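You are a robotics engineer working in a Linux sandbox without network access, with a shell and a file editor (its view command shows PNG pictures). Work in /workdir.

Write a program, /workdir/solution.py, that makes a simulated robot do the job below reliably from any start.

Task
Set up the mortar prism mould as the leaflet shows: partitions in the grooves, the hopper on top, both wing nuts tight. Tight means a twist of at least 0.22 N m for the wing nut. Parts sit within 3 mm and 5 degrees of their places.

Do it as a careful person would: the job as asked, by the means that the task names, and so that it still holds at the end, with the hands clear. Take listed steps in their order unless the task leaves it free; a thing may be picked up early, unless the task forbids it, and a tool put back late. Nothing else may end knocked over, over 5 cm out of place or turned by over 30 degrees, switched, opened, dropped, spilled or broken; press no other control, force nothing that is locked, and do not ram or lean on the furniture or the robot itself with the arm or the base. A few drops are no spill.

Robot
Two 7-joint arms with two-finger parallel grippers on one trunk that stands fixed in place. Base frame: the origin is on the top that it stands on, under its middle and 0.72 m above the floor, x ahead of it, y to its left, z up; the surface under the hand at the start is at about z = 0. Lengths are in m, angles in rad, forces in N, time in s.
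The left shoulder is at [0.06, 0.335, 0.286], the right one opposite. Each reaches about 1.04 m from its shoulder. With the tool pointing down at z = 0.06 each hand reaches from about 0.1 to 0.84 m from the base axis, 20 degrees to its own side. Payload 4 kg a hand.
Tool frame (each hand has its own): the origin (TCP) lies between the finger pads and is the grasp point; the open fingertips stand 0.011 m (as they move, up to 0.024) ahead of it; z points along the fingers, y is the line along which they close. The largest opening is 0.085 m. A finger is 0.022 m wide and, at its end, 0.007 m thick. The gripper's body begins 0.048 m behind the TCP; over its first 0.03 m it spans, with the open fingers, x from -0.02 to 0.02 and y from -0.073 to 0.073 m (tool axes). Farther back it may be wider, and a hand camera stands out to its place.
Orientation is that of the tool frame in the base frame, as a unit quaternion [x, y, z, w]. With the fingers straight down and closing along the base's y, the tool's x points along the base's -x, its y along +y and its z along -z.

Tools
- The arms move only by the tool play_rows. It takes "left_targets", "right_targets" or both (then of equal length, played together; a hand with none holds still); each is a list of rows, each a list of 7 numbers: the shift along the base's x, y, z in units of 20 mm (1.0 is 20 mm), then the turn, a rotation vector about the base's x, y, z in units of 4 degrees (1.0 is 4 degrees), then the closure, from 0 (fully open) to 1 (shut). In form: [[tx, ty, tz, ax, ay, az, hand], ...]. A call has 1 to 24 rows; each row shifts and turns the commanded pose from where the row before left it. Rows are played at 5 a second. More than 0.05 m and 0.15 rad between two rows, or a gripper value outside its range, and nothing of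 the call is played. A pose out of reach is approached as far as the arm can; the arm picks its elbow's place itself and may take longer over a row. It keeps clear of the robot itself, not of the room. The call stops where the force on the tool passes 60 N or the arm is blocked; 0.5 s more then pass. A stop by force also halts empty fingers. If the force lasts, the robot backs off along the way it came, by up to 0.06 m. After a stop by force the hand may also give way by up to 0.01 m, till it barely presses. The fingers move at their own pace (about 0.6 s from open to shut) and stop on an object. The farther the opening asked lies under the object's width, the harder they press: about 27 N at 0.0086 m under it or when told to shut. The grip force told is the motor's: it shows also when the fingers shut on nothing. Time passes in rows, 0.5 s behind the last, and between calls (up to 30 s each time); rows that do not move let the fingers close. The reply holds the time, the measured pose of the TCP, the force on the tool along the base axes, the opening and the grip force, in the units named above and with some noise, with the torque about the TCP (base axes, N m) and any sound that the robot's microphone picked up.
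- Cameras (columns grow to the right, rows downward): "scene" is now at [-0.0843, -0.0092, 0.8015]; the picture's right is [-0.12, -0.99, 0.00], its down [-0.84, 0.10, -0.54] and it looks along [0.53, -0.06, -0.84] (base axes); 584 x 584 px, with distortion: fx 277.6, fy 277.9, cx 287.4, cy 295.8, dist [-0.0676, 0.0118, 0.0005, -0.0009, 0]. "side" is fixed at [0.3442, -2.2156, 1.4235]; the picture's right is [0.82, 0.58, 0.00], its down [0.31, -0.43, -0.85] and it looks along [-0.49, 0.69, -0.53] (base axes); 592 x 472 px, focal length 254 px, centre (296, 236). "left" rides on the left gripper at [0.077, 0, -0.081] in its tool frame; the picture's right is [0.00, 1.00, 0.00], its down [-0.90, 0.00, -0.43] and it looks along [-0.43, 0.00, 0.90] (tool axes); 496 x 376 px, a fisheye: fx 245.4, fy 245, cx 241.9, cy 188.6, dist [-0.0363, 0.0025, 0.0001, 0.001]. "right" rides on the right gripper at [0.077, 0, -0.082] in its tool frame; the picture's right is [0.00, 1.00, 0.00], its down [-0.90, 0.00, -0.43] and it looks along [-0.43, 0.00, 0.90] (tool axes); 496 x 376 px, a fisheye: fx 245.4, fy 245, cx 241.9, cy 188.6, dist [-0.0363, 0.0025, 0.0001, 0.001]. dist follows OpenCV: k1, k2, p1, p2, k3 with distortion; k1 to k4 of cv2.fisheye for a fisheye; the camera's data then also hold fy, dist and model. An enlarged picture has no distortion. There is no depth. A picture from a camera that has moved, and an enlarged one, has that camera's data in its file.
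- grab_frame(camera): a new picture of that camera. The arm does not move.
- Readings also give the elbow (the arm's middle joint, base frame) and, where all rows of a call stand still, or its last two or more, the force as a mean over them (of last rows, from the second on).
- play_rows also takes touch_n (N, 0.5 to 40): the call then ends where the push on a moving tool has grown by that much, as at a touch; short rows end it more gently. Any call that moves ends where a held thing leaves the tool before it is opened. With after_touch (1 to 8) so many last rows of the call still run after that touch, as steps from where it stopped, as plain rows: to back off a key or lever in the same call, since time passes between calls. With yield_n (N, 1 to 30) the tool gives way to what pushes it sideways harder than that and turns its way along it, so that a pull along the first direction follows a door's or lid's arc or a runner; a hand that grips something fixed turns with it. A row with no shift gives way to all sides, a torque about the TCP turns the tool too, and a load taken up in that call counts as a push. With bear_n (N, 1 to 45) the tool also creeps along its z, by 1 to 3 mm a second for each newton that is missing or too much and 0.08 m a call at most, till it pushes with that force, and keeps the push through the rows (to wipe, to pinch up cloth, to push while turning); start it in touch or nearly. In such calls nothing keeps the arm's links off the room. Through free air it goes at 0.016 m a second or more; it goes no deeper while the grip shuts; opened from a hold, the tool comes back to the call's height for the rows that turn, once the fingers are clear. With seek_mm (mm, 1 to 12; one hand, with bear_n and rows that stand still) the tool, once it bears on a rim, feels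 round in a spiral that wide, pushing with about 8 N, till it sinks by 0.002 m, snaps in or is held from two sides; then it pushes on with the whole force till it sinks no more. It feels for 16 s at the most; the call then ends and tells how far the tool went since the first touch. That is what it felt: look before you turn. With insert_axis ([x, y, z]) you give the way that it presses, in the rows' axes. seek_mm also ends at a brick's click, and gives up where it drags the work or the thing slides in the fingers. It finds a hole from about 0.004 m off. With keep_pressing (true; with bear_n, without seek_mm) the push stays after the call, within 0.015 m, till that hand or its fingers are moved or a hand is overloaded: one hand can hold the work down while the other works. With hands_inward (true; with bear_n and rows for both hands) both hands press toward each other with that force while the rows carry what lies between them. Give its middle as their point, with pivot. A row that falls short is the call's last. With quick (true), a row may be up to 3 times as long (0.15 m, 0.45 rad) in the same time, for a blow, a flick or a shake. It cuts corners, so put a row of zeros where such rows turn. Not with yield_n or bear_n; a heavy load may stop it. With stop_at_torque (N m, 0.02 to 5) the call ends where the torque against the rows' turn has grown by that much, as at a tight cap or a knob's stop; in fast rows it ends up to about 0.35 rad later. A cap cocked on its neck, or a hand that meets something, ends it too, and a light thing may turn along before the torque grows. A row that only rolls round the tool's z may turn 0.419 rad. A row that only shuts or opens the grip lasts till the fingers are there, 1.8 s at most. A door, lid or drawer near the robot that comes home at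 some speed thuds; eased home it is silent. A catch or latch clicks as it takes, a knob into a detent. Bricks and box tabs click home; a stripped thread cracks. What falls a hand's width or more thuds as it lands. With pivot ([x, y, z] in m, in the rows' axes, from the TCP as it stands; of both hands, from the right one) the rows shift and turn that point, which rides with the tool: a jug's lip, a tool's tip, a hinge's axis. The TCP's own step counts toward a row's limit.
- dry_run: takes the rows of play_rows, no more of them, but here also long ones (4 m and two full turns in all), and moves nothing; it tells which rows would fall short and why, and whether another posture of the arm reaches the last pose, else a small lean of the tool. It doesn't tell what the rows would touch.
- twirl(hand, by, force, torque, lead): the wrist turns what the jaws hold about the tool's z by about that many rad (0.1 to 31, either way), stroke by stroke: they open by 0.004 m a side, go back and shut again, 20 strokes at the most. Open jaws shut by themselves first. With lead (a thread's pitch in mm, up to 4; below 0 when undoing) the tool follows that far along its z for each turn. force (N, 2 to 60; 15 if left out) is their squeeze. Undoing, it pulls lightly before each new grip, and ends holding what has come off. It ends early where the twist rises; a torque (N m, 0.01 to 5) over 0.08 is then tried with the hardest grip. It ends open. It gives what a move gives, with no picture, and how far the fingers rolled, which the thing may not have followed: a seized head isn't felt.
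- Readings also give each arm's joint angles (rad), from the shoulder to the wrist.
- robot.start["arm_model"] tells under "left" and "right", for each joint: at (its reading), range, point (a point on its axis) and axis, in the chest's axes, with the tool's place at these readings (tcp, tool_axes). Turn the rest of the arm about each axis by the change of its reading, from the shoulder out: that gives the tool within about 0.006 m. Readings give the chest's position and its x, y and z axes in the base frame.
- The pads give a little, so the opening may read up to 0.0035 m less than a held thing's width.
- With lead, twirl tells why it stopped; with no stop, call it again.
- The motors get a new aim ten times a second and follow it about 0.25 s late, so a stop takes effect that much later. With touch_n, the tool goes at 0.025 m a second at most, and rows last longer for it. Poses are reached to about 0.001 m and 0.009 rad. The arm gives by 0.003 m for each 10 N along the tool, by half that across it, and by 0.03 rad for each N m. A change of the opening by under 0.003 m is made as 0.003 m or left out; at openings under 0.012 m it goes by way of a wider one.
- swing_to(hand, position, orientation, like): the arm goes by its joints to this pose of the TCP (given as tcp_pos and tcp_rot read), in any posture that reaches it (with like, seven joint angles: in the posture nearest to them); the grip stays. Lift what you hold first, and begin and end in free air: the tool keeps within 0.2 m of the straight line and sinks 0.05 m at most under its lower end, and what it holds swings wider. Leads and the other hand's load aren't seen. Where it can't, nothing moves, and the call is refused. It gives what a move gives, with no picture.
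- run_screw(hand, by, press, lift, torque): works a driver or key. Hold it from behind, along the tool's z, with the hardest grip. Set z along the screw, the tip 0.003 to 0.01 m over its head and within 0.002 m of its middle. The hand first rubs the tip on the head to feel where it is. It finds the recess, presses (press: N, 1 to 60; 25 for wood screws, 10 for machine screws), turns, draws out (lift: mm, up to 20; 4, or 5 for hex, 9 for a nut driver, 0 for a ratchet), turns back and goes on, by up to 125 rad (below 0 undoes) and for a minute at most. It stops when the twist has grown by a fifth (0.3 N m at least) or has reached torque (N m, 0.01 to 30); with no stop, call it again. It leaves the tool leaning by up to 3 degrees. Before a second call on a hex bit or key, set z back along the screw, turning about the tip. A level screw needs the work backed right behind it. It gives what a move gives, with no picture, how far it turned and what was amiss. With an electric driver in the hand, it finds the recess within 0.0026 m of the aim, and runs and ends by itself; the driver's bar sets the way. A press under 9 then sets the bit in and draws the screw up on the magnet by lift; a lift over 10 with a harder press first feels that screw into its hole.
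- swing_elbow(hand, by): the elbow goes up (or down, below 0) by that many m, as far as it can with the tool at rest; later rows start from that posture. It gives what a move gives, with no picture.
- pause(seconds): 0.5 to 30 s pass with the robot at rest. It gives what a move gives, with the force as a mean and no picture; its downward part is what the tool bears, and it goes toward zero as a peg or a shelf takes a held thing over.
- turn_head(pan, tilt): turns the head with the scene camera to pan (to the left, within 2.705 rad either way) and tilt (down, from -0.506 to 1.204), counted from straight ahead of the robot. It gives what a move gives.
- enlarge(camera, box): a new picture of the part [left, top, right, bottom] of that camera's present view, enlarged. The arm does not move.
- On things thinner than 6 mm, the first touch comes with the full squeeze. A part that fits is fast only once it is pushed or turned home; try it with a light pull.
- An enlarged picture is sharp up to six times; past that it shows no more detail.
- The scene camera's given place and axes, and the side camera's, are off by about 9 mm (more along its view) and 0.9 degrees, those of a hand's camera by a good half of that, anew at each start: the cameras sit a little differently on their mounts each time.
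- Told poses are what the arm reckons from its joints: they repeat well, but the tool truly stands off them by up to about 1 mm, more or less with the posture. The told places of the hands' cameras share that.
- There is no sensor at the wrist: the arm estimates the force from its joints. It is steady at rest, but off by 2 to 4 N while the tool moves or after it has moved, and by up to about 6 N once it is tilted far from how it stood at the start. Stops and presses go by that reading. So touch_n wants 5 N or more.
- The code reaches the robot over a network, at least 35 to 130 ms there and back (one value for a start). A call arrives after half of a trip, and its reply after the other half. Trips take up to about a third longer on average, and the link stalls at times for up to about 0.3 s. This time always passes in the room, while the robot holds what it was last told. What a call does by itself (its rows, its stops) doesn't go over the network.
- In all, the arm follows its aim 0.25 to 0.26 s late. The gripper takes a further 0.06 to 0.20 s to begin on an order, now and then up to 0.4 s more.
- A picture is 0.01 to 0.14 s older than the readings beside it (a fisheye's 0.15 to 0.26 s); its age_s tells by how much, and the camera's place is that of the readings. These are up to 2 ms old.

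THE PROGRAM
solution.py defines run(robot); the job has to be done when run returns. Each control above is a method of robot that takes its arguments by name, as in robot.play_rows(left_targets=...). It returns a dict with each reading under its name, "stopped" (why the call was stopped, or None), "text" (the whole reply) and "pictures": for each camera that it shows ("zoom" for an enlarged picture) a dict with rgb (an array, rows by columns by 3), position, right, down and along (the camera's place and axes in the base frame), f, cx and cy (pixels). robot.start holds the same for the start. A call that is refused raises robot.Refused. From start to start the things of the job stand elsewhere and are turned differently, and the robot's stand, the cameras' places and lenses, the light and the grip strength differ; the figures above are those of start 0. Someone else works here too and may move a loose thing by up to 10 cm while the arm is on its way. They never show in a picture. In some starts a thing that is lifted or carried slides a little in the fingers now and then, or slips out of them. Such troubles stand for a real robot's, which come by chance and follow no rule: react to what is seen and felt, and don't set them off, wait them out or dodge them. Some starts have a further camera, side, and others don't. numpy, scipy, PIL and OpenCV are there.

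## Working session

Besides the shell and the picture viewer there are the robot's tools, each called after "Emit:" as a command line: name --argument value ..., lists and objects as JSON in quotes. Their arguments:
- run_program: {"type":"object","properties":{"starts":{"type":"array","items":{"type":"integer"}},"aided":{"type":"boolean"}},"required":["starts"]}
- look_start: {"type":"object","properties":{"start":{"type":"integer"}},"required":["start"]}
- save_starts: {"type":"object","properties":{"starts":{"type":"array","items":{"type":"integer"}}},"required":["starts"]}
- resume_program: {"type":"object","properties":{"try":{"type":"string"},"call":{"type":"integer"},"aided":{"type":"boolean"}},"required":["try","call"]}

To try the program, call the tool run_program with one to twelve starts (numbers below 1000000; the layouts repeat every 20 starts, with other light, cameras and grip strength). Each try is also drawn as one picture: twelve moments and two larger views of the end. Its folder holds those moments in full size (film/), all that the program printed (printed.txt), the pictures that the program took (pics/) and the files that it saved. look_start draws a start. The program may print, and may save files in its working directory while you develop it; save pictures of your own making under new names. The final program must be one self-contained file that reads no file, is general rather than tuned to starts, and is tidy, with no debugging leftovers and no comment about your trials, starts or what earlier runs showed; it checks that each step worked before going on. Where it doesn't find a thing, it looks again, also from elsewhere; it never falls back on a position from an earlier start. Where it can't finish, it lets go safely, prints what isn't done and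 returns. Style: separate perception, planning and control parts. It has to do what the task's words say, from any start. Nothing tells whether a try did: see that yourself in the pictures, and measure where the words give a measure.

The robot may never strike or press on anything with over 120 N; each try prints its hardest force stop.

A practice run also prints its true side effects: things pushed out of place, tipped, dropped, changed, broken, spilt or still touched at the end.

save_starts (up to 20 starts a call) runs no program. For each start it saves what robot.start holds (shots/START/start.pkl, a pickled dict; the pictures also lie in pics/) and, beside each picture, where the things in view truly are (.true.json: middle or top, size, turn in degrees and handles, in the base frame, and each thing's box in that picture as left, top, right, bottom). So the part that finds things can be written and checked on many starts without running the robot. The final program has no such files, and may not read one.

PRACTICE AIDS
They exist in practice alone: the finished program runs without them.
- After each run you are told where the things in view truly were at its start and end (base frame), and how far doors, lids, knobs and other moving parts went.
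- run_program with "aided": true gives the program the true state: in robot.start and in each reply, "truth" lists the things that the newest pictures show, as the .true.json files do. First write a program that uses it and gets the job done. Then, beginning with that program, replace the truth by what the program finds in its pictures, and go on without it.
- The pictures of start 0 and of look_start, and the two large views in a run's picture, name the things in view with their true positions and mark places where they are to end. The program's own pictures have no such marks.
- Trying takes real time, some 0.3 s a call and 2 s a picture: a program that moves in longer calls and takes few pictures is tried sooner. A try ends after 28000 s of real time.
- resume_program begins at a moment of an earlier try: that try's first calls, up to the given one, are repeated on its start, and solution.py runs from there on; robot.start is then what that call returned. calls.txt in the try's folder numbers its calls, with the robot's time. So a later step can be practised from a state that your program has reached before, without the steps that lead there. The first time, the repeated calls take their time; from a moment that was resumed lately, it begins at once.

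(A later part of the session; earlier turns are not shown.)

Emit:
run_program --starts '[120,131,124,123,133,134,136,121,130,129,138,127]' --aided true

```text
start 120: the program ran to its end; ended at 2584 s after 1346 calls; force stops 0; side effects: none; picture: runs/061_start120/film.png
truly, at the start (base frame, m): partition plate middle [0.338, 0.318, 0.025], turned 0.0 degrees; partition plate middle [0.421, 0.373, 0.02], turned -10.0 degrees; partition plate middle [0.338, 0.23, 0.025], turned 0.0 degrees; partition plate middle [0.338, 0.186, 0.025], turned 0.0 degrees; grooved end plate middle [0.404, 0.274, 0.026], turned 91.0 degrees; grooved end plate middle [0.338, 0.098, 0.025], turned -90.0 degrees; filling hopper middle [0.473, -0.386, 0.014], turned -14.0 degrees; clamp sleeve middle [0.455, -0.232, 0.013], turned 68.0 degrees; clamp sleeve middle [0.456, -0.111, 0.013], turned 67.0 degrees; wing nut middle [0.477, -0.035, 0.009], turned 162.0 degrees; wing nut middle [0.502, -0.119, 0.009], turned 96.0 degrees; leaflet middle [0.64, -0.04, 0.133], turned -87.0 degrees; steel roller middle [0.451, -0.555, 0.021], turned -90.0 degrees
truly, at the end (base frame, m): partition plate middle [0.258, -0.093, 0.032], turned -90.0 degrees; partition plate middle [0.408, -0.093, 0.032], turned -90.0 degrees; partition plate middle [0.309, -0.093, 0.032], turned -90.0 degrees; partition plate middle [0.359, -0.092, 0.032], turned 90.0 degrees; grooved end plate middle [0.333, -0.005, 0.032], turned 90.0 degrees; grooved end plate middle [0.334, -0.179, 0.032], turned -90.0 degrees; filling hopper middle [0.333, -0.092, 0.066], turned 90.0 degrees; clamp sleeve middle [0.333, -0.221, 0.071], turned 72.0 degrees; clamp sleeve middle [0.333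, 0.036, 0.071], turned 98.0 degrees; wing nut middle [0.333, 0.036, 0.096], turned -42.0 degrees; wing nut middle [0.333, -0.22, 0.097], turned -85.0 degrees; steel roller middle [0.295, -0.555, 0.021], turned -90.0 degrees; steel roller middle [0.295, -0.617, 0.021], turned -90.0 degrees; steel roller middle [0.451, -0.555, 0.021], turned -90.0 degrees; steel roller middle [0.451, -0.617, 0.021], turned -90.0 degrees; steel roller middle [0.295, -0.679, 0.021], turned -90.0 degrees
Setback: the jaws do not close on the end plate as planned.
Setback: no part for this step can be found and taken.
Setback: no part for this step can be found and taken.
Setback: the end plate had to be pushed out of a tight place.
Setback: the partition slipped out of the jaws.
Setback: the wing nut slipped out of the jaws.
Setback: the jaws do not close on the wing nut as planned.
Setback: the wing nut does not sit right.
The mould is set up and both wing nuts are tight.

start 131: the program ran to its end; ended at 2081 s after 980 calls; force stops 0; side effects: none; picture: runs/061_start131/film.png
truly, at the start (base frame, m): partition plate middle [0.301, 0.565, 0.02], turned -180.0 degrees; partition plate middle [0.351, 0.623, 0.02], turned 12.0 degrees; partition plate middle [0.483, 0.447, 0.02], turned -120.0 degrees; partition plate middle [0.338, 0.386, 0.025], turned 0.0 degrees; grooved end plate middle [0.242, 0.43, 0.026], turned -90.0 degrees; grooved end plate middle [0.338, 0.298, 0.025], turned -90.0 degrees; filling hopper middle [0.258, -0.172, 0.014], turned -14.0 degrees; clamp sleeve middle [0.477, 0.19, 0.013], turned 85.0 degrees; clamp sleeve middle [0.188, 0.203, 0.013], turned 81.0 degrees; wing nut middle [0.473, 0.074, 0.009], turned -176.0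 degrees; wing nut middle [0.462, 0.139, 0.009], turned -33.0 degrees; leaflet middle [0.643, 0.093, 0.133], turned -89.0 degrees
truly, at the end (base frame, m): partition plate middle [0.279, 0.585, 0.005], turned -176.0 degrees; partition plate middle [0.351, 0.624, 0.02], turned 10.0 degrees; partition plate middle [0.483, 0.447, 0.02], turned -120.0 degrees; partition plate middle [0.497, -0.079, 0.02], turned -90.0 degrees; grooved end plate middle [0.332, 0.195, 0.032], turned 90.0 degrees; grooved end plate middle [0.334, 0.021, 0.032], turned -90.0 degrees; filling hopper middle [0.258, -0.172, 0.014], turned -14.0 degrees; clamp sleeve middle [0.477, 0.19, 0.013], turned 85.0 degrees; clamp sleeve middle [0.188, 0.203, 0.013], turned 81.0 degrees; wing nut middle [0.473, 0.074, 0.009], turned -176.0 degrees; wing nut middle [0.462, 0.139, 0.009], turned -33.0 degrees; steel roller middle [0.295, -0.355, 0.021], turned -90.0 degrees; steel roller middle [0.451, -0.355, 0.021], turned -90.0 degrees; steel roller middle [0.295, -0.417, 0.021], turned -90.0 degrees; steel roller middle [0.451, -0.417, 0.021], turned -90.0 degrees; steel roller middle [0.295, -0.479, 0.021], turned -90.0 degrees
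Setback: the partition slipped out of the jaws.
Setback: the jaws do not get round the partition.
Setback: the jaws do not get round the partition.
Setback: the jaws do not close on the partition as planned.
Setback: the partition had to be pushed out of a tight place.
Setback: the jaws do not get round the partition.
Setback: the partition had to be pushed out of a tight place.
Setback: the partition had to be pushed out of a tight place.
Setback: the jaws do not get round the partition.
Setback: the left arm finds no clear way.
Not done: partition not in place, partition not in place, partition not in place, partition not in place, hopper not in place, sleeve not in place, sleeve not in place, wing nut not in place, wing nut not in place.

start 124: the program ran to its end; ended at 1268 s after 760 calls; force stops 0; side effects: none; picture: runs/061_start124/film.png
truly, at the start (base frame, m): partition plate middle [0.354, 0.401, 0.02], turned -30.0 degrees; partition plate middle [0.337, 0.308, 0.025], turned 11.0 degrees; partition plate middle [0.49, 0.143, 0.02], turned -68.0 degrees; partition plate middle [0.338, 0.186, 0.025], turned 0.0 degrees; grooved end plate middle [0.338, 0.142, 0.025], turned -90.0 degrees; grooved end plate middle [0.338, 0.098, 0.025], turned -90.0 degrees; filling hopper middle [0.319, -0.387, 0.014], turned 16.0 degrees; clamp sleeve middle [0.505, -0.231, 0.013], turned -78.0 degrees; clamp sleeve middle [0.452, -0.077, 0.013], turned 144.0 degrees; wing nut middle [0.459, 0.002, 0.009], turned -42.0 degrees; wing nut middle [0.447, -0.146, 0.009], turned 93.0 degrees; leaflet middle [0.647, -0.042, 0.133], turned -90.0 degrees
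truly, at the end (base frame, m): partition plate middle [0.408, -0.09, 0.032], turned -90.0 degrees; partition plate middle [0.258, -0.093, 0.032], turned 90.0 degrees; partition plate middle [0.359, -0.091, 0.032], turned -90.0 degrees; partition plate middle [0.308, -0.091, 0.032], turned -90.0 degrees; grooved end plate middle [0.333, -0.005, 0.032], turned 90.0 degrees; grooved end plate middle [0.333, -0.179, 0.032], turned -90.0 degrees; filling hopper middle [0.334, -0.092, 0.066], turned 90.0 degrees; clamp sleeve middle [0.334, -0.22, 0.071], turned -79.0 degrees; clamp sleeve middle [0.334, 0.036, 0.071], turned 174.0 degrees; wing nut middle [0.333, 0.036, 0.097], turned 135.0 degrees; wing nut middle [0.333, -0.22, 0.096], turned 165.0 degrees; steel roller middle [0.295, -0.555, 0.021], turned -90.0 degrees; steel roller middle [0.295, -0.617, 0.021], turned -90.0 degrees; steel roller middle [0.451, -0.555, 0.021], turned -90.0 degrees; steel roller middle [0.451, -0.617, 0.021], turned -90.0 degrees; steel roller middle [0.295, -0.679, 0.021], turned -90.0 degrees
The mould is set up and both wing nuts are tight.

start 123: the program ran to its end; ended at 1810 s after 942 calls; force stops 0; side effects: none; picture: runs/061_start123/film.png
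truly, at the start (base frame, m): partition plate middle [0.267, 0.381, 0.02], turned -149.0 degrees; partition plate middle [0.288, 0.274, 0.025], turned 0.0 degrees; partition plate middle [0.442, 0.3, 0.02], turned 101.0 degrees; partition plate middle [0.288, 0.186, 0.025], turned 0.0 degrees; grooved end plate middle [0.242, 0.065, 0.02], turned -93.0 degrees; grooved end plate middle [0.288, 0.098, 0.025], turned -90.0 degrees; filling hopper middle [0.427, -0.37, 0.014], turned 179.0 degrees; clamp sleeve middle [0.461, -0.089, 0.013], turned -61.0 degrees; clamp sleeve middle [0.443, 0.146, 0.013], turned -80.0 degrees; wing nut middle [0.429, 0.016, 0.009], turned -10.0 degrees; wing nut middle [0.398, -0.177, 0.009], turned 79.0 degrees; leaflet middle [0.597, -0.042, 0.133], turned -90.0 degrees
truly, at the end (base frame, m): partition plate middle [0.358, -0.091, 0.032], turned -89.0 degrees; partition plate middle [0.259, -0.092, 0.032], turned -90.0 degrees; partition plate middle [0.309, -0.092, 0.032], turned 90.0 degrees; partition plate middle [0.209, -0.092, 0.032], turned -90.0 degrees; grooved end plate middle [0.283, -0.005, 0.032], turned 91.0 degrees; grooved end plate middle [0.284, -0.179, 0.032], turned -91.0 degrees; filling hopper middle [0.283, -0.091, 0.066], turned -90.0 degrees; clamp sleeve middle [0.283, -0.22, 0.071], turned -61.0 degrees; clamp sleeve middle [0.283, 0.035, 0.071], turned -109.0 degrees; wing nut middle [0.283, -0.22, 0.097], turned -180.0 degrees; wing nut middle [0.283, 0.036, 0.096], turned 138.0 degrees; steel roller middle [0.245, -0.555, 0.021], turned -90.0 degrees; steel roller middle [0.245, -0.617, 0.021], turned -90.0 degrees; steel roller middle [0.401, -0.555, 0.021], turned -90.0 degrees; steel roller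 middle [0.401, -0.617, 0.021], turned -90.0 degrees; steel roller middle [0.245, -0.679, 0.021], turned -90.0 degrees
Setback: the partition does not sit right.
Setback: no part for this step can be found and taken.
Setback: the partition does not sit right.
The mould is set up and both wing nuts are tight.

start 133: the program ran to its end; ended at 1277 s after 833 calls; force stops 0; side effects: none; picture: runs/061_start133/film.png
truly, at the start (base frame, m): partition plate middle [0.338, 0.318, 0.025], turned 0.0 degrees; partition plate middle [0.418, 0.357, 0.02], turned 171.0 degrees; partition plate middle [0.338, 0.23, 0.025], turned 0.0 degrees; partition plate middle [0.338, 0.186, 0.025], turned 0.0 degrees; grooved end plate middle [0.481, 0.206, 0.02], turned -166.0 degrees; grooved end plate middle [0.338, 0.098, 0.025], turned -90.0 degrees; filling hopper middle [0.426, -0.358, 0.014], turned -3.0 degrees; clamp sleeve middle [0.487, -0.169, 0.013], turned 112.0 degrees; clamp sleeve middle [0.458, -0.243, 0.013], turned 45.0 degrees; wing nut middle [0.459, -0.049, 0.009], turned -174.0 degrees; wing nut middle [0.457, -0.103, 0.009], turned -84.0 degrees; leaflet middle [0.642, -0.01, 0.133], turned -88.0 degrees; steel roller middle [0.451, -0.555, 0.021], turned -90.0 degrees
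truly, at the end (base frame, m): partition plate middle [0.258, -0.092, 0.032], turned -90.0 degrees; partition plate middle [0.407, -0.092, 0.032], turned 90.0 degrees; partition plate middle [0.307, -0.093, 0.032], turned -90.0 degrees; partition plate middle [0.357, -0.092, 0.032], turned -90.0 degrees; grooved end plate middle [0.332, -0.005, 0.032], turned 90.0 degrees; grooved end plate middle [0.332, -0.179, 0.032], turned -90.0 degrees; filling hopper middle [0.334, -0.092, 0.066], turned 90.0 degrees; clamp sleeve middle [0.334, 0.036, 0.071], turned 142.0 degrees; clamp sleeve middle [0.334, -0.22, 0.071], turned 45.0 degrees; wing nut middle [0.333, -0.22, 0.096], turned -165.0 degrees; wing nut middle [0.333, 0.036, 0.097], turned -48.0 degrees; steel roller middle [0.295, -0.555, 0.021], turned -90.0 degrees; steel roller middle [0.295, -0.617, 0.021], turned -90.0 degrees; steel roller middle [0.451, -0.555, 0.021], turned -90.0 degrees; steel roller middle [0.451, -0.617, 0.021], turned -90.0 degrees; steel roller middle [0.295, -0.679, 0.021], turned -90.0 degrees
Setback: the partition slipped out of the jaws.
Setback: the sleeve is not where it was seen.
The mould is set up and both wing nuts are tight.

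start 134: the program ran to its end; ended at 485 s after 236 calls; force stops 0; side effects: none; picture: runs/061_start134/film.png
truly, at the start (base frame, m): partition plate middle [0.17, 0.35, 0.02], turned 81.0 degrees; partition plate middle [0.441, 0.496, 0.02], turned 13.0 degrees; partition plate middle [0.338, 0.33, 0.025], turned 0.0 degrees; partition plate middle [0.337, 0.285, 0.025], turned 0.0 degrees; grooved end plate middle [0.338, 0.242, 0.025], turned -90.0 degrees; grooved end plate middle [0.338, 0.198, 0.025], turned -90.0 degrees; filling hopper middle [0.318, -0.323, 0.014], turned 170.0 degrees; clamp sleeve middle [0.564, 0.381, 0.013], turned 4.0 degrees; clamp sleeve middle [0.488, -0.012, 0.013], turned -177.0 degrees; wing nut middle [0.502, 0.288, 0.009], turned 166.0 degrees; wing nut middle [0.465, 0.087, 0.009], turned -165.0 degrees; leaflet middle [0.642, 0.05, 0.133], turned -90.0 degrees
truly, at the end (base frame, m): partition plate middle [0.17, 0.35, 0.02], turned 81.0 degrees; partition plate middle [0.441, 0.496, 0.02], turned 13.0 degrees; partition plate middle [0.338, 0.33, 0.025], turned 0.0 degrees; partition plate middle [0.337, 0.285, 0.025], turned 0.0 degrees; grooved end plate middle [0.334, 0.095, 0.032], turned 90.0 degrees; grooved end plate middle [0.334, -0.079, 0.032], turned -91.0 degrees; filling hopper middle [0.318, -0.323, 0.014], turned 170.0 degrees; clamp sleeve middle [0.564, 0.381, 0.013], turned 4.0 degrees; clamp sleeve middle [0.488, -0.012, 0.013], turned -177.0 degrees; wing nut middle [0.502, 0.288, 0.009], turned 166.0 degrees; wing nut middle [0.465, 0.087, 0.009], turned -165.0 degrees; steel roller middle [0.295, -0.455, 0.021], turned -90.0 degrees; steel roller middle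 [0.295, -0.517, 0.021], turned -90.0 degrees; steel roller middle [0.451, -0.455, 0.021], turned -90.0 degrees; steel roller middle [0.451, -0.517, 0.021], turned -90.0 degrees; steel roller middle [0.295, -0.579, 0.021], turned -90.0 degrees
Setback: the end plate slipped out of the jaws.
Setback: the left arm finds no clear way.
Setback: the left arm finds no clear way.
Setback: the left arm finds no clear way.
Setback: the left arm finds no clear way.
Setback: the left arm finds no clear way.
Setback: the left arm finds no clear way.
Setback: the left arm finds no clear way.
Setback: the left arm finds no clear way.
Setback: the left arm finds no clear way.
Setback: the left arm finds no clear way.
Not done: partition not in place, partition not in place, partition not in place, partition not in place, hopper not in place, sleeve not in place, sleeve not in place, wing nut not in place, wing nut not in place.

start 136: the program ran to its end; ended at 1404 s after 871 calls; force stops 0; side effects: none; picture: runs/061_start136/film.png
truly, at the start (base frame, m): partition plate middle [0.448, 0.221, 0.02], turned 86.0 degrees; partition plate middle [0.338, 0.274, 0.025], turned 0.0 degrees; partition plate middle [0.338, 0.23, 0.025], turned 0.0 degrees; partition plate middle [0.338, 0.186, 0.025], turned 0.0 degrees; grooved end plate middle [0.297, 0.396, 0.02], turned -67.0 degrees; grooved end plate middle [0.338, 0.098, 0.025], turned -90.0 degrees; filling hopper middle [0.277, -0.342, 0.014], turned -4.0 degrees; clamp sleeve middle [0.508, 0.132, 0.013], turned -16.0 degrees; clamp sleeve middle [0.464, -0.066, 0.013], turned -103.0 degrees; wing nut middle [0.516, 0.028, 0.009], turned 78.0 degrees; wing nut middle [0.455, -0.13, 0.009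], turned 67.0 degrees; leaflet middle [0.647, -0.042, 0.133], turned -90.0 degrees; steel roller middle [0.451, -0.555, 0.021], turned -90.0 degrees
truly, at the end (base frame, m): partition plate middle [0.408, -0.091, 0.032], turned 90.0 degrees; partition plate middle [0.259, -0.093, 0.032], turned -90.0 degrees; partition plate middle [0.309, -0.092, 0.032], turned -90.0 degrees; partition plate middle [0.359, -0.091, 0.032], turned -90.0 degrees; grooved end plate middle [0.333, -0.005, 0.032], turned 90.0 degrees; grooved end plate middle [0.333, -0.179, 0.032], turned -90.0 degrees; filling hopper middle [0.332, -0.091, 0.066], turned 90.0 degrees; clamp sleeve middle [0.333, 0.035, 0.071], turned -17.0 degrees; clamp sleeve middle [0.333, -0.22, 0.071], turned -104.0 degrees; wing nut middle [0.333, 0.036, 0.096], turned 41.0 degrees; wing nut middle [0.333, -0.22, 0.097], turned -101.0 degrees; steel roller middle [0.295, -0.555, 0.021], turned -90.0 degrees; steel roller middle [0.295, -0.617, 0.021], turned -90.0 degrees; steel roller middle [0.451, -0.555, 0.021], turned -90.0 degrees; steel roller middle [0.451, -0.617, 0.021], turned -90.0 degrees; steel roller middle [0.295, -0.679, 0.021], turned -90.0 degrees
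Setback: the partition slipped out of the jaws.
Setback: the wing nut does not sit right.
The mould is set up and both wing nuts are tight.

start 121: the program ran to its end; ended at 1988 s after 1049 calls; force stops 0; side effects: none; picture: runs/061_start121/film.png
truly, at the start (base frame, m): partition plate middle [0.288, 0.318, 0.025], turned 0.0 degrees; partition plate middle [0.221, 0.254, 0.025], turned -14.0 degrees; partition plate middle [0.223, 0.391, 0.02], turned -163.0 degrees; partition plate middle [0.419, 0.209, 0.023], turned -16.0 degrees; grooved end plate middle [0.288, 0.142, 0.025], turned -90.0 degrees; grooved end plate middle [0.288, 0.098, 0.025], turned -90.0 degrees; filling hopper middle [0.356, -0.428, 0.014], turned 176.0 degrees; clamp sleeve middle [0.41, 0.149, 0.013], turned 68.0 degrees; clamp sleeve middle [0.456, 0.129, 0.013], turned -154.0 degrees; wing nut middle [0.432, 0.003, 0.009], turned 96.0 degrees; wing nut middle [0.439, -0.069, 0.009], turned -108.0 degrees; leaflet middle [0.597, -0.042, 0.133], turned -90.0 degrees
truly, at the end (base frame, m): partition plate middle [0.258, -0.092, 0.032], turned -90.0 degrees; partition plate middle [0.308, -0.092, 0.032], turned -90.0 degrees; partition plate middle [0.358, -0.092, 0.032], turned 90.0 degrees; partition plate middle [0.208, -0.092, 0.032], turned -90.0 degrees; grooved end plate middle [0.283, -0.005, 0.032], turned 90.0 degrees; grooved end plate middle [0.284, -0.179, 0.032], turned -90.0 degrees; filling hopper middle [0.284, -0.092, 0.066], turned -90.0 degrees; clamp sleeve middle [0.284, -0.22, 0.071], turned 39.0 degrees; clamp sleeve middle [0.284, 0.035, 0.071], turned 166.0 degrees; wing nut middle [0.283, 0.036, 0.097], turned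 -133.0 degrees; wing nut middle [0.283, -0.22, 0.096], turned -14.0 degrees; steel roller middle [0.245, -0.555, 0.021], turned -90.0 degrees; steel roller middle [0.245, -0.617, 0.021], turned -90.0 degrees; steel roller middle [0.401, -0.555, 0.021], turned -90.0 degrees; steel roller middle [0.401, -0.617, 0.021], turned -90.0 degrees; steel roller middle [0.245, -0.679, 0.021], turned -90.0 degrees
Setback: the partition slipped out of the jaws.
Setback: the wing nut slipped out of the jaws.
The mould is set up and both wing nuts are tight.

start 130: the program ran to its end; ended at 1056 s after 646 calls; force stops 0; side effects: none; picture: runs/061_start130/film.png
truly, at the start (base frame, m): partition plate middle [0.338, 0.318, 0.025], turned 0.0 degrees; partition plate middle [0.245, 0.41, 0.02], turned -3.0 degrees; partition plate middle [0.338, 0.23, 0.025], turned 0.0 degrees; partition plate middle [0.484, 0.261, 0.02], turned 91.0 degrees; grooved end plate middle [0.338, 0.142, 0.025], turned -90.0 degrees; grooved end plate middle [0.338, 0.098, 0.025], turned -90.0 degrees; filling hopper middle [0.284, -0.379, 0.014], turned 1.0 degrees; clamp sleeve middle [0.497, 0.111, 0.013], turned 21.0 degrees; clamp sleeve middle [0.467, 0.026, 0.013], turned -151.0 degrees; wing nut middle [0.499, -0.115, 0.009], turned 153.0 degrees; wing nut middle [0.415, -0.268, 0.009], turned 14.0 degrees; leaflet middle [0.65, -0.016, 0.133], turned -90.0 degrees; steel roller middle [0.451, -0.555, 0.021], turned -90.0 degrees
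truly, at the end (base frame, m): partition plate middle [0.258, -0.092, 0.032], turned -90.0 degrees; partition plate middle [0.409, -0.092, 0.032], turned -90.0 degrees; partition plate middle [0.309, -0.093, 0.032], turned -90.0 degrees; partition plate middle [0.359, -0.092, 0.032], turned 90.0 degrees; grooved end plate middle [0.334, -0.005, 0.032], turned 90.0 degrees; grooved end plate middle [0.334, -0.179, 0.032], turned -90.0 degrees; filling hopper middle [0.334, -0.092, 0.066], turned 90.0 degrees; clamp sleeve middle [0.333, 0.035, 0.071], turned -10.0 degrees; clamp sleeve middle [0.334, -0.22, 0.071], turned 179.0 degrees; wing nut middle [0.333, -0.22, 0.096], turned -140.0 degrees; wing nut middle [0.333, 0.036, 0.096], turned -99.0 degrees; steel roller middle [0.295, -0.555, 0.021], turned -90.0 degrees; steel roller middle [0.295, -0.617, 0.021], turned -90.0 degrees; steel roller middle [0.451, -0.555, 0.021], turned -90.0 degrees; steel roller middle [0.451, -0.617, 0.021], turned -90.0 degrees; steel roller middle [0.295, -0.679, 0.021], turned -90.0 degrees
The mould is set up and both wing nuts are tight.

start 129: the program ran to its end; ended at 1123 s after 714 calls; force stops 0; side effects: none; picture: runs/061_start129/film.png
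truly, at the start (base frame, m): partition plate middle [0.356, 0.265, 0.02], turned -3.0 degrees; partition plate middle [0.481, 0.451, 0.023], turned -171.0 degrees; partition plate middle [0.372, 0.569, 0.008], turned 38.0 degrees; partition plate middle [0.338, 0.386, 0.025], turned 0.0 degrees; grooved end plate middle [0.338, 0.342, 0.025], turned -90.0 degrees; grooved end plate middle [0.338, 0.298, 0.025], turned -90.0 degrees; filling hopper middle [0.249, -0.144, 0.014], turned 4.0 degrees; clamp sleeve middle [0.5, 0.268, 0.013], turned 171.0 degrees; clamp sleeve middle [0.467, 0.204, 0.013], turned 18.0 degrees; wing nut middle [0.477, -0.17, 0.009], turned 171.0 degrees; wing nut middle [0.474, 0.071, 0.009], turned 175.0 degrees; leaflet middle [0.632, 0.168, 0.133], turned -91.0 degrees
truly, at the end (base frame, m): partition plate middle [0.409, 0.11, 0.032], turned -90.0 degrees; partition plate middle [0.309, 0.108, 0.032], turned 90.0 degrees; partition plate middle [0.358, 0.108, 0.032], turned 90.0 degrees; partition plate middle [0.258, 0.108, 0.032], turned -90.0 degrees; grooved end plate middle [0.333, 0.021, 0.032], turned -90.0 degrees; grooved end plate middle [0.334, 0.195, 0.032], turned 91.0 degrees; filling hopper middle [0.334, 0.107, 0.066], turned 90.0 degrees; clamp sleeve middle [0.334, -0.021, 0.071], turned 140.0 degrees; clamp sleeve middle [0.334, 0.235, 0.071], turned 17.0 degrees; wing nut middle [0.333, 0.236, 0.097], turned -136.0 degrees; wing nut middle [0.333, -0.02, 0.096], turned -122.0 degrees; steel roller middle [0.295, -0.355, 0.021], turned -90.0 degrees; steel roller middle [0.295, -0.417, 0.021], turned -90.0 degrees; steel roller middle [0.451, -0.355, 0.021], turned -90.0 degrees; steel roller middle [0.451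, -0.417, 0.021], turned -90.0 degrees; steel roller middle [0.295, -0.479, 0.021], turned -90.0 degrees
The mould is set up and both wing nuts are tight.

start 138: the program ran to its end; ended at 2170 s after 1190 calls; force stops 0; side effects: none; picture: runs/061_start138/film.png
truly, at the start (base frame, m): partition plate middle [0.337, 0.567, 0.005], turned 1.0 degrees; partition plate middle [0.333, 0.496, 0.025], turned -2.0 degrees; partition plate middle [0.341, 0.407, 0.025], turned -1.0 degrees; partition plate middle [0.152, 0.495, 0.02], turned 165.0 degrees; grooved end plate middle [0.338, 0.342, 0.025], turned -90.0 degrees; grooved end plate middle [0.338, 0.298, 0.025], turned -90.0 degrees; filling hopper middle [0.274, -0.172, 0.014], turned 5.0 degrees; clamp sleeve middle [0.435, -0.05, 0.013], turned -130.0 degrees; clamp sleeve middle [0.492, 0.179, 0.013], turned -175.0 degrees; wing nut middle [0.479, 0.267, 0.009], turned 145.0 degrees; wing nut middle [0.501, 0.051, 0.009], turned -32.0 degrees; leaflet middle [0.647, 0.158, 0.133], turned -90.0 degrees
truly, at the end (base frame, m): partition plate middle [0.359, 0.107, 0.032], turned -90.0 degrees; partition plate middle [0.309, 0.107, 0.032], turned -90.0 degrees; partition plate middle [0.259, 0.108, 0.032], turned -90.0 degrees; partition plate middle [0.408, 0.108, 0.032], turned 90.0 degrees; grooved end plate middle [0.334, 0.195, 0.032], turned 90.0 degrees; grooved end plate middle [0.333, 0.021, 0.032], turned -90.0 degrees; filling hopper middle [0.333, 0.109, 0.066], turned 90.0 degrees; clamp sleeve middle [0.332, -0.02, 0.071], turned -132.0 degrees; clamp sleeve middle [0.333, 0.235, 0.071], turned -174.0 degrees; wing nut middle [0.333, -0.02, 0.097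], turned 135.0 degrees; wing nut middle [0.333, 0.236, 0.096], turned -170.0 degrees; steel roller middle [0.295, -0.355, 0.021], turned -90.0 degrees; steel roller middle [0.295, -0.417, 0.021], turned -90.0 degrees; steel roller middle [0.451, -0.355, 0.021], turned -90.0 degrees; steel roller middle [0.451, -0.417, 0.021], turned -90.0 degrees; steel roller middle [0.295, -0.479, 0.021], turned -90.0 degrees
Setback: the end plate slipped out of the jaws.
Setback: the end plate slipped out of the jaws.
Setback: the jaws do not close on the partition as planned.
Setback: the partition had to be pushed out of a tight place.
Setback: no part for this step can be found and taken.
Setback: no part for this step can be found and taken.
The mould is set up and both wing nuts are tight.

start 127: the program ran to its end; ended at 1219 s after 773 calls; force stops 0; side effects: none; picture: runs/061_start127/film.png
truly, at the start (base frame, m): partition plate middle [0.461, 0.363, 0.02], turned -26.0 degrees; partition plate middle [0.508, 0.176, 0.02], turned -102.0 degrees; partition plate middle [0.34, 0.252, 0.025], turned -4.0 degrees; partition plate middle [0.29, 0.167, 0.025], turned -177.0 degrees; grooved end plate middle [0.338, 0.142, 0.025], turned -90.0 degrees; grooved end plate middle [0.338, 0.098, 0.025], turned -90.0 degrees; filling hopper middle [0.372, -0.408, 0.014], turned -10.0 degrees; clamp sleeve middle [0.444, 0.005, 0.013], turned -44.0 degrees; clamp sleeve middle [0.446, -0.079, 0.013], turned 174.0 degrees; wing nut middle [0.519, -0.047, 0.009], turned -90.0 degrees; wing nut middle [0.502, -0.15, 0.009], turned -14.0 degrees; leaflet middle [0.649, -0.055, 0.133], turned -89.0 degrees
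truly, at the end (base frame, m): partition plate middle [0.359, -0.093, 0.032], turned -90.0 degrees; partition plate middle [0.409, -0.093, 0.032], turned -90.0 degrees; partition plate middle [0.258, -0.093, 0.032], turned -90.0 degrees; partition plate middle [0.309, -0.092, 0.032], turned 90.0 degrees; grooved end plate middle [0.334, -0.005, 0.032], turned 90.0 degrees; grooved end plate middle [0.334, -0.179, 0.032], turned -90.0 degrees; filling hopper middle [0.334, -0.092, 0.066], turned 90.0 degrees; clamp sleeve middle [0.334, 0.035, 0.071], turned -73.0 degrees; clamp sleeve middle [0.334, -0.221, 0.071], turned 173.0 degrees; wing nut middle [0.333, -0.22, 0.096], turned 162.0 degrees; wing nut middle [0.333, 0.036, 0.097], turned -135.0 degrees; steel roller middle [0.295, -0.555, 0.021], turned -90.0 degrees; steel roller middle [0.295, -0.617, 0.021], turned -90.0 degrees; steel roller middle [0.451, -0.555, 0.021], turned -90.0 degrees; steel roller middle [0.451, -0.617, 0.021], turned -90.0 degrees; steel roller middle [0.295, -0.679, 0.021], turned -90.0 degrees
Setback: the jaws do not close on the wing nut as planned.
The mould is set up and both wing nuts are tight.
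```

```bash
cd /workdir/dev; cat lg.sh; ./lg.sh 061_start134 'PLAN|SETB|TRUE| see |grasp|!|swing|narrow|refus|replan|ease|survey' 70 190; ls ../runs/061_start134/go*
```

```text
#!/bin/bash
# lg.sh RUN PATTERN [N]
S="*"; [[ $1 == *start* ]] && S=""; for d in /workdir/runs/$1$S; do echo "== $d"; grep -v '^  File\|^    [a-z~^ ]\|Traceback\|^$' $d/log.txt | grep -v ' cal \| survey ' | grep -E "${2:-.}" | tail -${3:-1000} | cut -c1-${4:-170}; done
== /workdir/runs/061_start134
  30 p10 32s   ease [ 0.7 -0.1  0.8  2.   0.1  1.2  0.1]
  31 p10 39s   swing right [ 0.3322 -0.3724  0.2793] [ 0.2 -0.   0.3  2.   0.   1.2  0.1]
  68 p20 93s   ease [ 0.8 -0.1  1.1  2.   0.1  1.2  0.2]
  69 p20 96s   swing left [0.3337 0.4096 0.2797] [ 1.3  0.3  1.9  2.  -0.3  1.3  0.7]
  69 p20 96s   ease [ 0.2 -0.   0.3  2.   0.   1.2  0.1]
  70 p20 120s   swing right [ 0.3325 -0.3728  0.2794] [ 0.2 -0.   0.4  2.   0.   1.2  0.1]
  74 p21 125s  see end plate upright (0.3392 0.1991 0.0250) -0 s0.99 was [-0.6 -0.8  0.8 -0.9  0.1  0.1]
  74 p21 125s PLAN left slot pitch-35 roll-0 bite20 open30 c2.8
  79 p21 133s   grasp w=0.0141 26.8
  83 p21 140s   swing left [ 0.342  -0.0783  0.2   ] [ 1.   0.9  0.7  1.1 -0.8  1.9 -0.4]
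  98 p24 154s   ease [ 0.2 -0.   0.4  2.   0.   1.2  0.1]
  99 p24 161s   swing right [ 0.3326 -0.3728  0.2797] [ 0.  -0.   0.2  2.   0.   1.2  0.2]
 104 p25 166s  see end plate upright (0.3392 0.2433 0.0248) -0 s0.97 was [ 0.5  0.1  0.2  1.2 -0.  -0.1]
 104 p25 166s PLAN left slot pitch-25 roll-0 bite20 open30 c5.1
 109 p25 174s   grasp w=0.0141 26.9
 112 p25 179s   ! play_rows heard: thud stopped in row 3 (left hand): the held thing left the tool; the commanded pose is now the measured one
 112 p25 179s SETBACK Lost('the end plate slipped out of the jaws')
 114 p25 181s   ease [ 0.8 -0.1  1.1  2.   0.1  1.2  0.2]
 115 p25 184s   swing left [0.3344 0.4096 0.2798] [ 1.3  0.3  1.9  2.  -0.3  1.3  0.7]
 168 p41 260s   TRUE partition plate [0.17, 0.35, 0.02] 81.0 0 ('askew', array([-25.,  15.,  -1.]))
 174 p42 296s  see partition askew (0.1651 0.3514 0.0241) -100 s0.98 was [-16.2  -9.3   0.1  -2.8   4.4  -1.7]
 174 p42 296s PLAN NONE
 176 p42 304s    narrow or way out True
 180 p43 310s  see end plate upright (0.3382 0.2425 0.0251) 0 s0.99 was [ 0.4 -2.2 -0.8 -0.1 -0.   0.5]
 180 p43 310s PLAN right slot pitch-25 roll-0 bite20 open30 c6.1
 185 p43 318s   grasp w=0.0141 27.0
 189 p43 335s   swing right [0.4195 0.0699 0.2802] [ 0.4  0.7 -1.1  1.5  1.   1.4 -1.7]
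 190 p43 337s   swing right [0.3261 0.0945 0.1489] [ 0.6  0.8 -1.1  1.8  1.3  1.3 -2.2]
 207 p46 358s   ease [-1.2  1.  -2.1  2.   0.8  1.8 -1. ]
 208 p46 362s   swing right [ 0.3339 -0.3905  0.2804] [-1.9  0.  -1.7  2.   0.   1.2  0.2]
 213 p47 368s  see partition askew (0.1719 0.3520 0.0202) -99 s0.83 was [ -1.4   6.8  -3.7 -12.   -4.6   0.1]
 213 p47 368s PLAN NONE
 218 p48 386s  see partition askew (0.1690 0.3504 0.0298) -98 s0.85 was [  2.   -5.    8.6 -12.2  -7.2  -1.8]
 223 p49 394s  see partition askew (0.1718 0.3516 0.0203) -100 s0.80 was [-2.7  6.5 -7.  10.3  8.2  1.6]
 223 p49 394s PLAN NONE
 228 p50 413s  see partition askew (0.1672 0.3520 0.0207) -99 s0.86 was [ 0.3 -4.5 -0.9 16.7 -0.8  0.3]
 228 p50 413s PLAN NONE
 228 p50 413s    narrow or way out False
 229 p50 424s    narrow or way out True
 229 p50 424s SETBACK Blocked('the left arm finds no clear way')
 230 p50 433s    narrow or way out True
 230 p50 433s    narrow or way out False
 231 p50 436s    narrow or way out True
 231 p50 436s SETBACK Blocked('the left arm finds no clear way')
 232 p50 447s    narrow or way out True
 232 p50 447s    narrow or way out False
 232 p50 447s SETBACK Blocked('the left arm finds no clear way')
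 232 p50 447s    narrow or way out False
 232 p50 447s SETBACK Blocked('the left arm finds no clear way')
 232 p50 447s    narrow or way out False
 232 p50 447s SETBACK Blocked('the left arm finds no clear way')
 232 p50 447s    narrow or way out False
 232 p50 447s SETBACK Blocked('the left arm finds no clear way')
 232 p50 447s    narrow or way out False
 232 p50 447s SETBACK Blocked('the left arm finds no clear way')
 232 p50 447s    narrow or way out False
 232 p50 447s SETBACK Blocked('the left arm finds no clear way')
 232 p50 447s    narrow or way out False
 232 p50 447s SETBACK Blocked('the left arm finds no clear way')
 232 p50 447s    narrow or way out False
 232 p50 447s SETBACK Blocked('the left arm finds no clear way')
../runs/061_start134/go0112.pkl
../runs/061_start134/go0229.pkl
../runs/061_start134/go0231.pkl
../runs/061_start134/go0232.pkl
```

```bash
cd /workdir/dev; ./lg.sh 061_start131 'PLAN|SETB|TRUE| see |grasp|!|survey' 150 210 | sed -n '12,120p'
```

```text
 151 p31 265s   grasp w=0.0140 35.4
 192 p32 659s  see end plate askew (0.2544 0.4215 0.0441) 5 s0.78 was [ 5.8 -7.3 13.1 -1.5 -2.8  5.1]
 195 p33 664s  see partition askew (0.2690 0.4226 0.0469) 3 s0.80 was [14.7 -6.2 15.9  0.4 -3.   3. ]
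 198 p34 668s  see end plate askew (0.2675 0.4242 0.0449) -176 s0.89 was [  -1.6   -4.6   13.9    3.8   24.1 -173.7]
 199 p34 670s   grasp w=0.0140 35.7
 222 p38 705s  see end plate upright (0.3135 0.1078 0.0316) -1 s0.99 was [-18.7   1.4  -0.4  -0.1   0.1  -0.8]
 226 p39 709s  see end plate upright (0.3137 0.1078 0.0319) -1 s1.00 was [ 0.2  0.   0.3 -0.  -0.  -0. ]
 226 p39 709s PLAN right slot pitch-35 roll0 bite20 open30 c3.7
 231 p39 716s   grasp w=0.0140 36.1
 258 p43 756s  see partition askew (0.3377 0.3869 0.0249) -1 s0.83 was [ -0.3   1.6   0.4 -11.9  -0.5  -0.6]
 258 p43 756s PLAN left -> partition upright (0.5380 0.3810 0.0195) 44 s1.00 pitch0 roll-6 bite20 open26 c4.2
 263 p43 767s   grasp w=0.0101 35.7
 281 p47 793s  see partition askew (0.3010 0.5664 0.0209) -0 s0.81 was [ -0.5   2.8   1.2 -13.2  -0.2  -0.2]
 281 p47 793s PLAN left -> partition upright (0.1810 0.0660 0.0195) 90 s1.00 pitch0 roll-6 bite20 open26 c4.1
 286 p47 804s   grasp w=0.0101 35.3
 290 p47 811s   ! swing_to heard: thud stopped (left hand): the held thing left the tool; the commanded pose is now the measured one
 290 p47 811s SETBACK Lost('the partition slipped out of the jaws')
 344 p63 883s   TRUE partition plate [0.321, 0.572, 0.005] -177.0 90 ('flat', array([-0., -2., -0.]))
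 344 p63 883s   TRUE partition plate [0.351, 0.623, 0.02] 12.0 0 ('flat', array([-30., -53., -15.]))
 348 p64 902s  see partition flat (0.3218 0.5712 0.0076) -178 s0.83 was [-0.9 -0.8  2.6  4.5 -0.4  0.1]
 355 p65 920s  see partition flat (0.3203 0.5706 0.0066) -178 s0.95 was [ 1.5  0.5 -1.   0.4  1.2 -0.2]
 362 p66 936s  see partition flat (0.3212 0.5712 0.0054) -178 s0.92 was [-0.9 -0.7 -1.1 -1.3 -1.8  0.3]
 362 p66 936s PLAN left edges pitch12 roll-0 bite6 open50 c10.9
 368 p66 945s SETBACK Jammed('the jaws do not get round the partition')
 433 p82 1045s   TRUE partition plate [0.321, 0.572, 0.005] -177.0 90 ('flat', array([ 1., -2., -0.]))
 433 p82 1045s   TRUE partition plate [0.351, 0.623, 0.02] 12.0 0 ('flat', array([-29., -53., -15.]))
 438 p83 1069s  see partition flat (0.3215 0.5709 0.0053) -178 s0.94 was [ 0.6 -0.9  0.3  1.   1.5  0. ]
 442 p84 1073s  see partition flat (0.3197 0.5706 0.0088) -178 s0.89 was [ 1.8  0.3  3.5  0.4 -0.6  0.2]
 446 p85 1076s  see partition flat (0.3207 0.5705 0.0065) -178 s0.90 was [-1.   0.1 -2.3  0.1  0.5 -0.2]
 446 p85 1076s PLAN left edges pitch0 roll5 bite4 open57 c11.0
 452 p85 1084s SETBACK Jammed('the jaws do not get round the partition')
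 509 p101 1165s   TRUE partition plate [0.321, 0.572, 0.005] -177.0 90 ('askew', array([ 2., -2.,  2.]))
 519 p102 1221s  see partition askew (0.3199 0.5709 0.0092) -178 s0.91 was [ 3.3 -1.6  2.6 13.7  0.5 -0.3]
 519 p102 1221s PLAN left edges pitch0 roll6 bite6 open48 c11.0
 524 p102 1230s   ! play_rows stopped in row 1 (left hand): the held thing left the tool; the commanded pose is now the measured one
 527 p102 1233s SETBACK Lost('the jaws do not close on the partition as planned')
 579 p118 1303s   TRUE partition plate [0.321, 0.588, 0.005] -176.0 90 ('askew', array([ 1., -2.,  0.]))
 579 p118 1303s   TRUE partition plate [0.351, 0.624, 0.02] 11.0 0 ('askew', array([-29., -38., -15.]))
 584 p119 1323s  see partition askew (0.3211 0.5858 0.0060) -176 s0.87 was [  0.8  -0.2   0.5 -10.9  -0.3  -0.1]
 584 p119 1323s PLAN SHOVE left [  6. -88.] lean20 c15.0
 591 p119 1333s SETBACK Lost('the partition had to be pushed out of a tight place')
 656 p135 1430s   TRUE partition plate [0.321, 0.588, 0.005] -176.0 90 ('flat', array([ 1., -2.,  1.]))
 656 p135 1430s   TRUE partition plate [0.351, 0.624, 0.02] 11.0 0 ('flat', array([-29., -38., -14.]))
 663 p136 1467s  see partition flat (0.3226 0.5854 0.0083) -176 s0.93 was [ -0.9   0.7   2.7 -14.9  -0.8  -0.2]
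 674 p137 1488s  see partition flat (0.3229 0.5857 0.0103) -175 s0.77 was [-0.3 -0.7  1.9  4.2 -1.   0.2]
 674 p137 1488s PLAN left edges pitch0 roll-14 bite4 open57 c11.7
 680 p137 1500s SETBACK Jammed('the jaws do not get round the partition')
 738 p153 1594s   TRUE partition plate [0.321, 0.588, 0.005] -176.0 90 ('askew', array([ 2., -2.,  0.]))
 738 p153 1594s   TRUE partition plate [0.351, 0.624, 0.02] 10.0 0 ('askew', array([-28., -38., -15.]))
 743 p154 1619s  see partition askew (0.5380 0.3826 0.0211) -135 s0.97 was [-1.  -2.1  1.8 12.1  0.5  0.1]
 743 p154 1619s PLAN left -> partition upright (0.4960 -0.0810 0.0195) -90 s1.00 pitch0 roll-3 bite20 open26 c5.3
 748 p154 1626s   grasp w=0.0101 35.7
 769 p158 1657s  see partition askew (0.3212 0.5860 0.0058) -176 s0.90 was [ 1.5 -0.1  0.7  5.4  0.7 -0.4]
 769 p158 1657s PLAN SHOVE left [  6. -88.] lean20 c18.1
 776 p158 1667s SETBACK Lost('the partition had to be pushed out of a tight place')
 827 p174 1731s   TRUE partition plate [0.321, 0.588, 0.005] -176.0 90 ('askew', array([ 1., -2.,  0.]))
 827 p174 1731s   TRUE partition plate [0.351, 0.624, 0.02] 10.0 0 ('askew', array([-29., -38., -15.]))
 834 p175 1758s  see partition askew (0.3234 0.5864 0.0066) -175 s0.92 was [-1.4 -0.1  1.2 15.   0.   0.4]
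 834 p175 1758s PLAN SHOVE left [-48.  -4.] lean20 c18.4
 842 p175 1772s SETBACK Lost('the partition had to be pushed out of a tight place')
 899 p191 1872s   TRUE partition plate [0.279, 0.585, 0.005] -176.0 90 ('flat', array([ 0., -1.,  0.]))
 899 p191 1872s   TRUE partition plate [0.351, 0.624, 0.02] 10.0 0 ('flat', array([-72., -40., -15.]))
 905 p192 1899s  see partition flat (0.2799 0.5822 0.0055) -176 s0.88 was [-0.8  1.8  0.1 -1.5 -0.6  0.3]
 910 p193 1906s  see partition flat (0.2802 0.5840 0.0078) -176 s0.89 was [-0.5 -1.7  2.3 -1.4 -0.9  0.2]
 910 p193 1906s PLAN left edges pitch0 roll-7 bite6 open46 c9.8
 916 p193 1914s SETBACK Jammed('the jaws do not get round the partition')
 966 p209 2034s   TRUE partition plate [0.279, 0.585, 0.005] -176.0 90 ('askew', array([ 1., -2.,  1.]))
 966 p209 2034s   TRUE partition plate [0.351, 0.624, 0.02] 10.0 0 ('askew', array([-71., -41., -14.]))
 973 p210 2064s  see partition askew (0.2811 0.5824 0.0084) -176 s0.93 was [ -1.    0.7   2.6 -15.2   0.   -0.2]
 975 p210 2069s SETBACK Blocked('the left arm finds no clear way')
```

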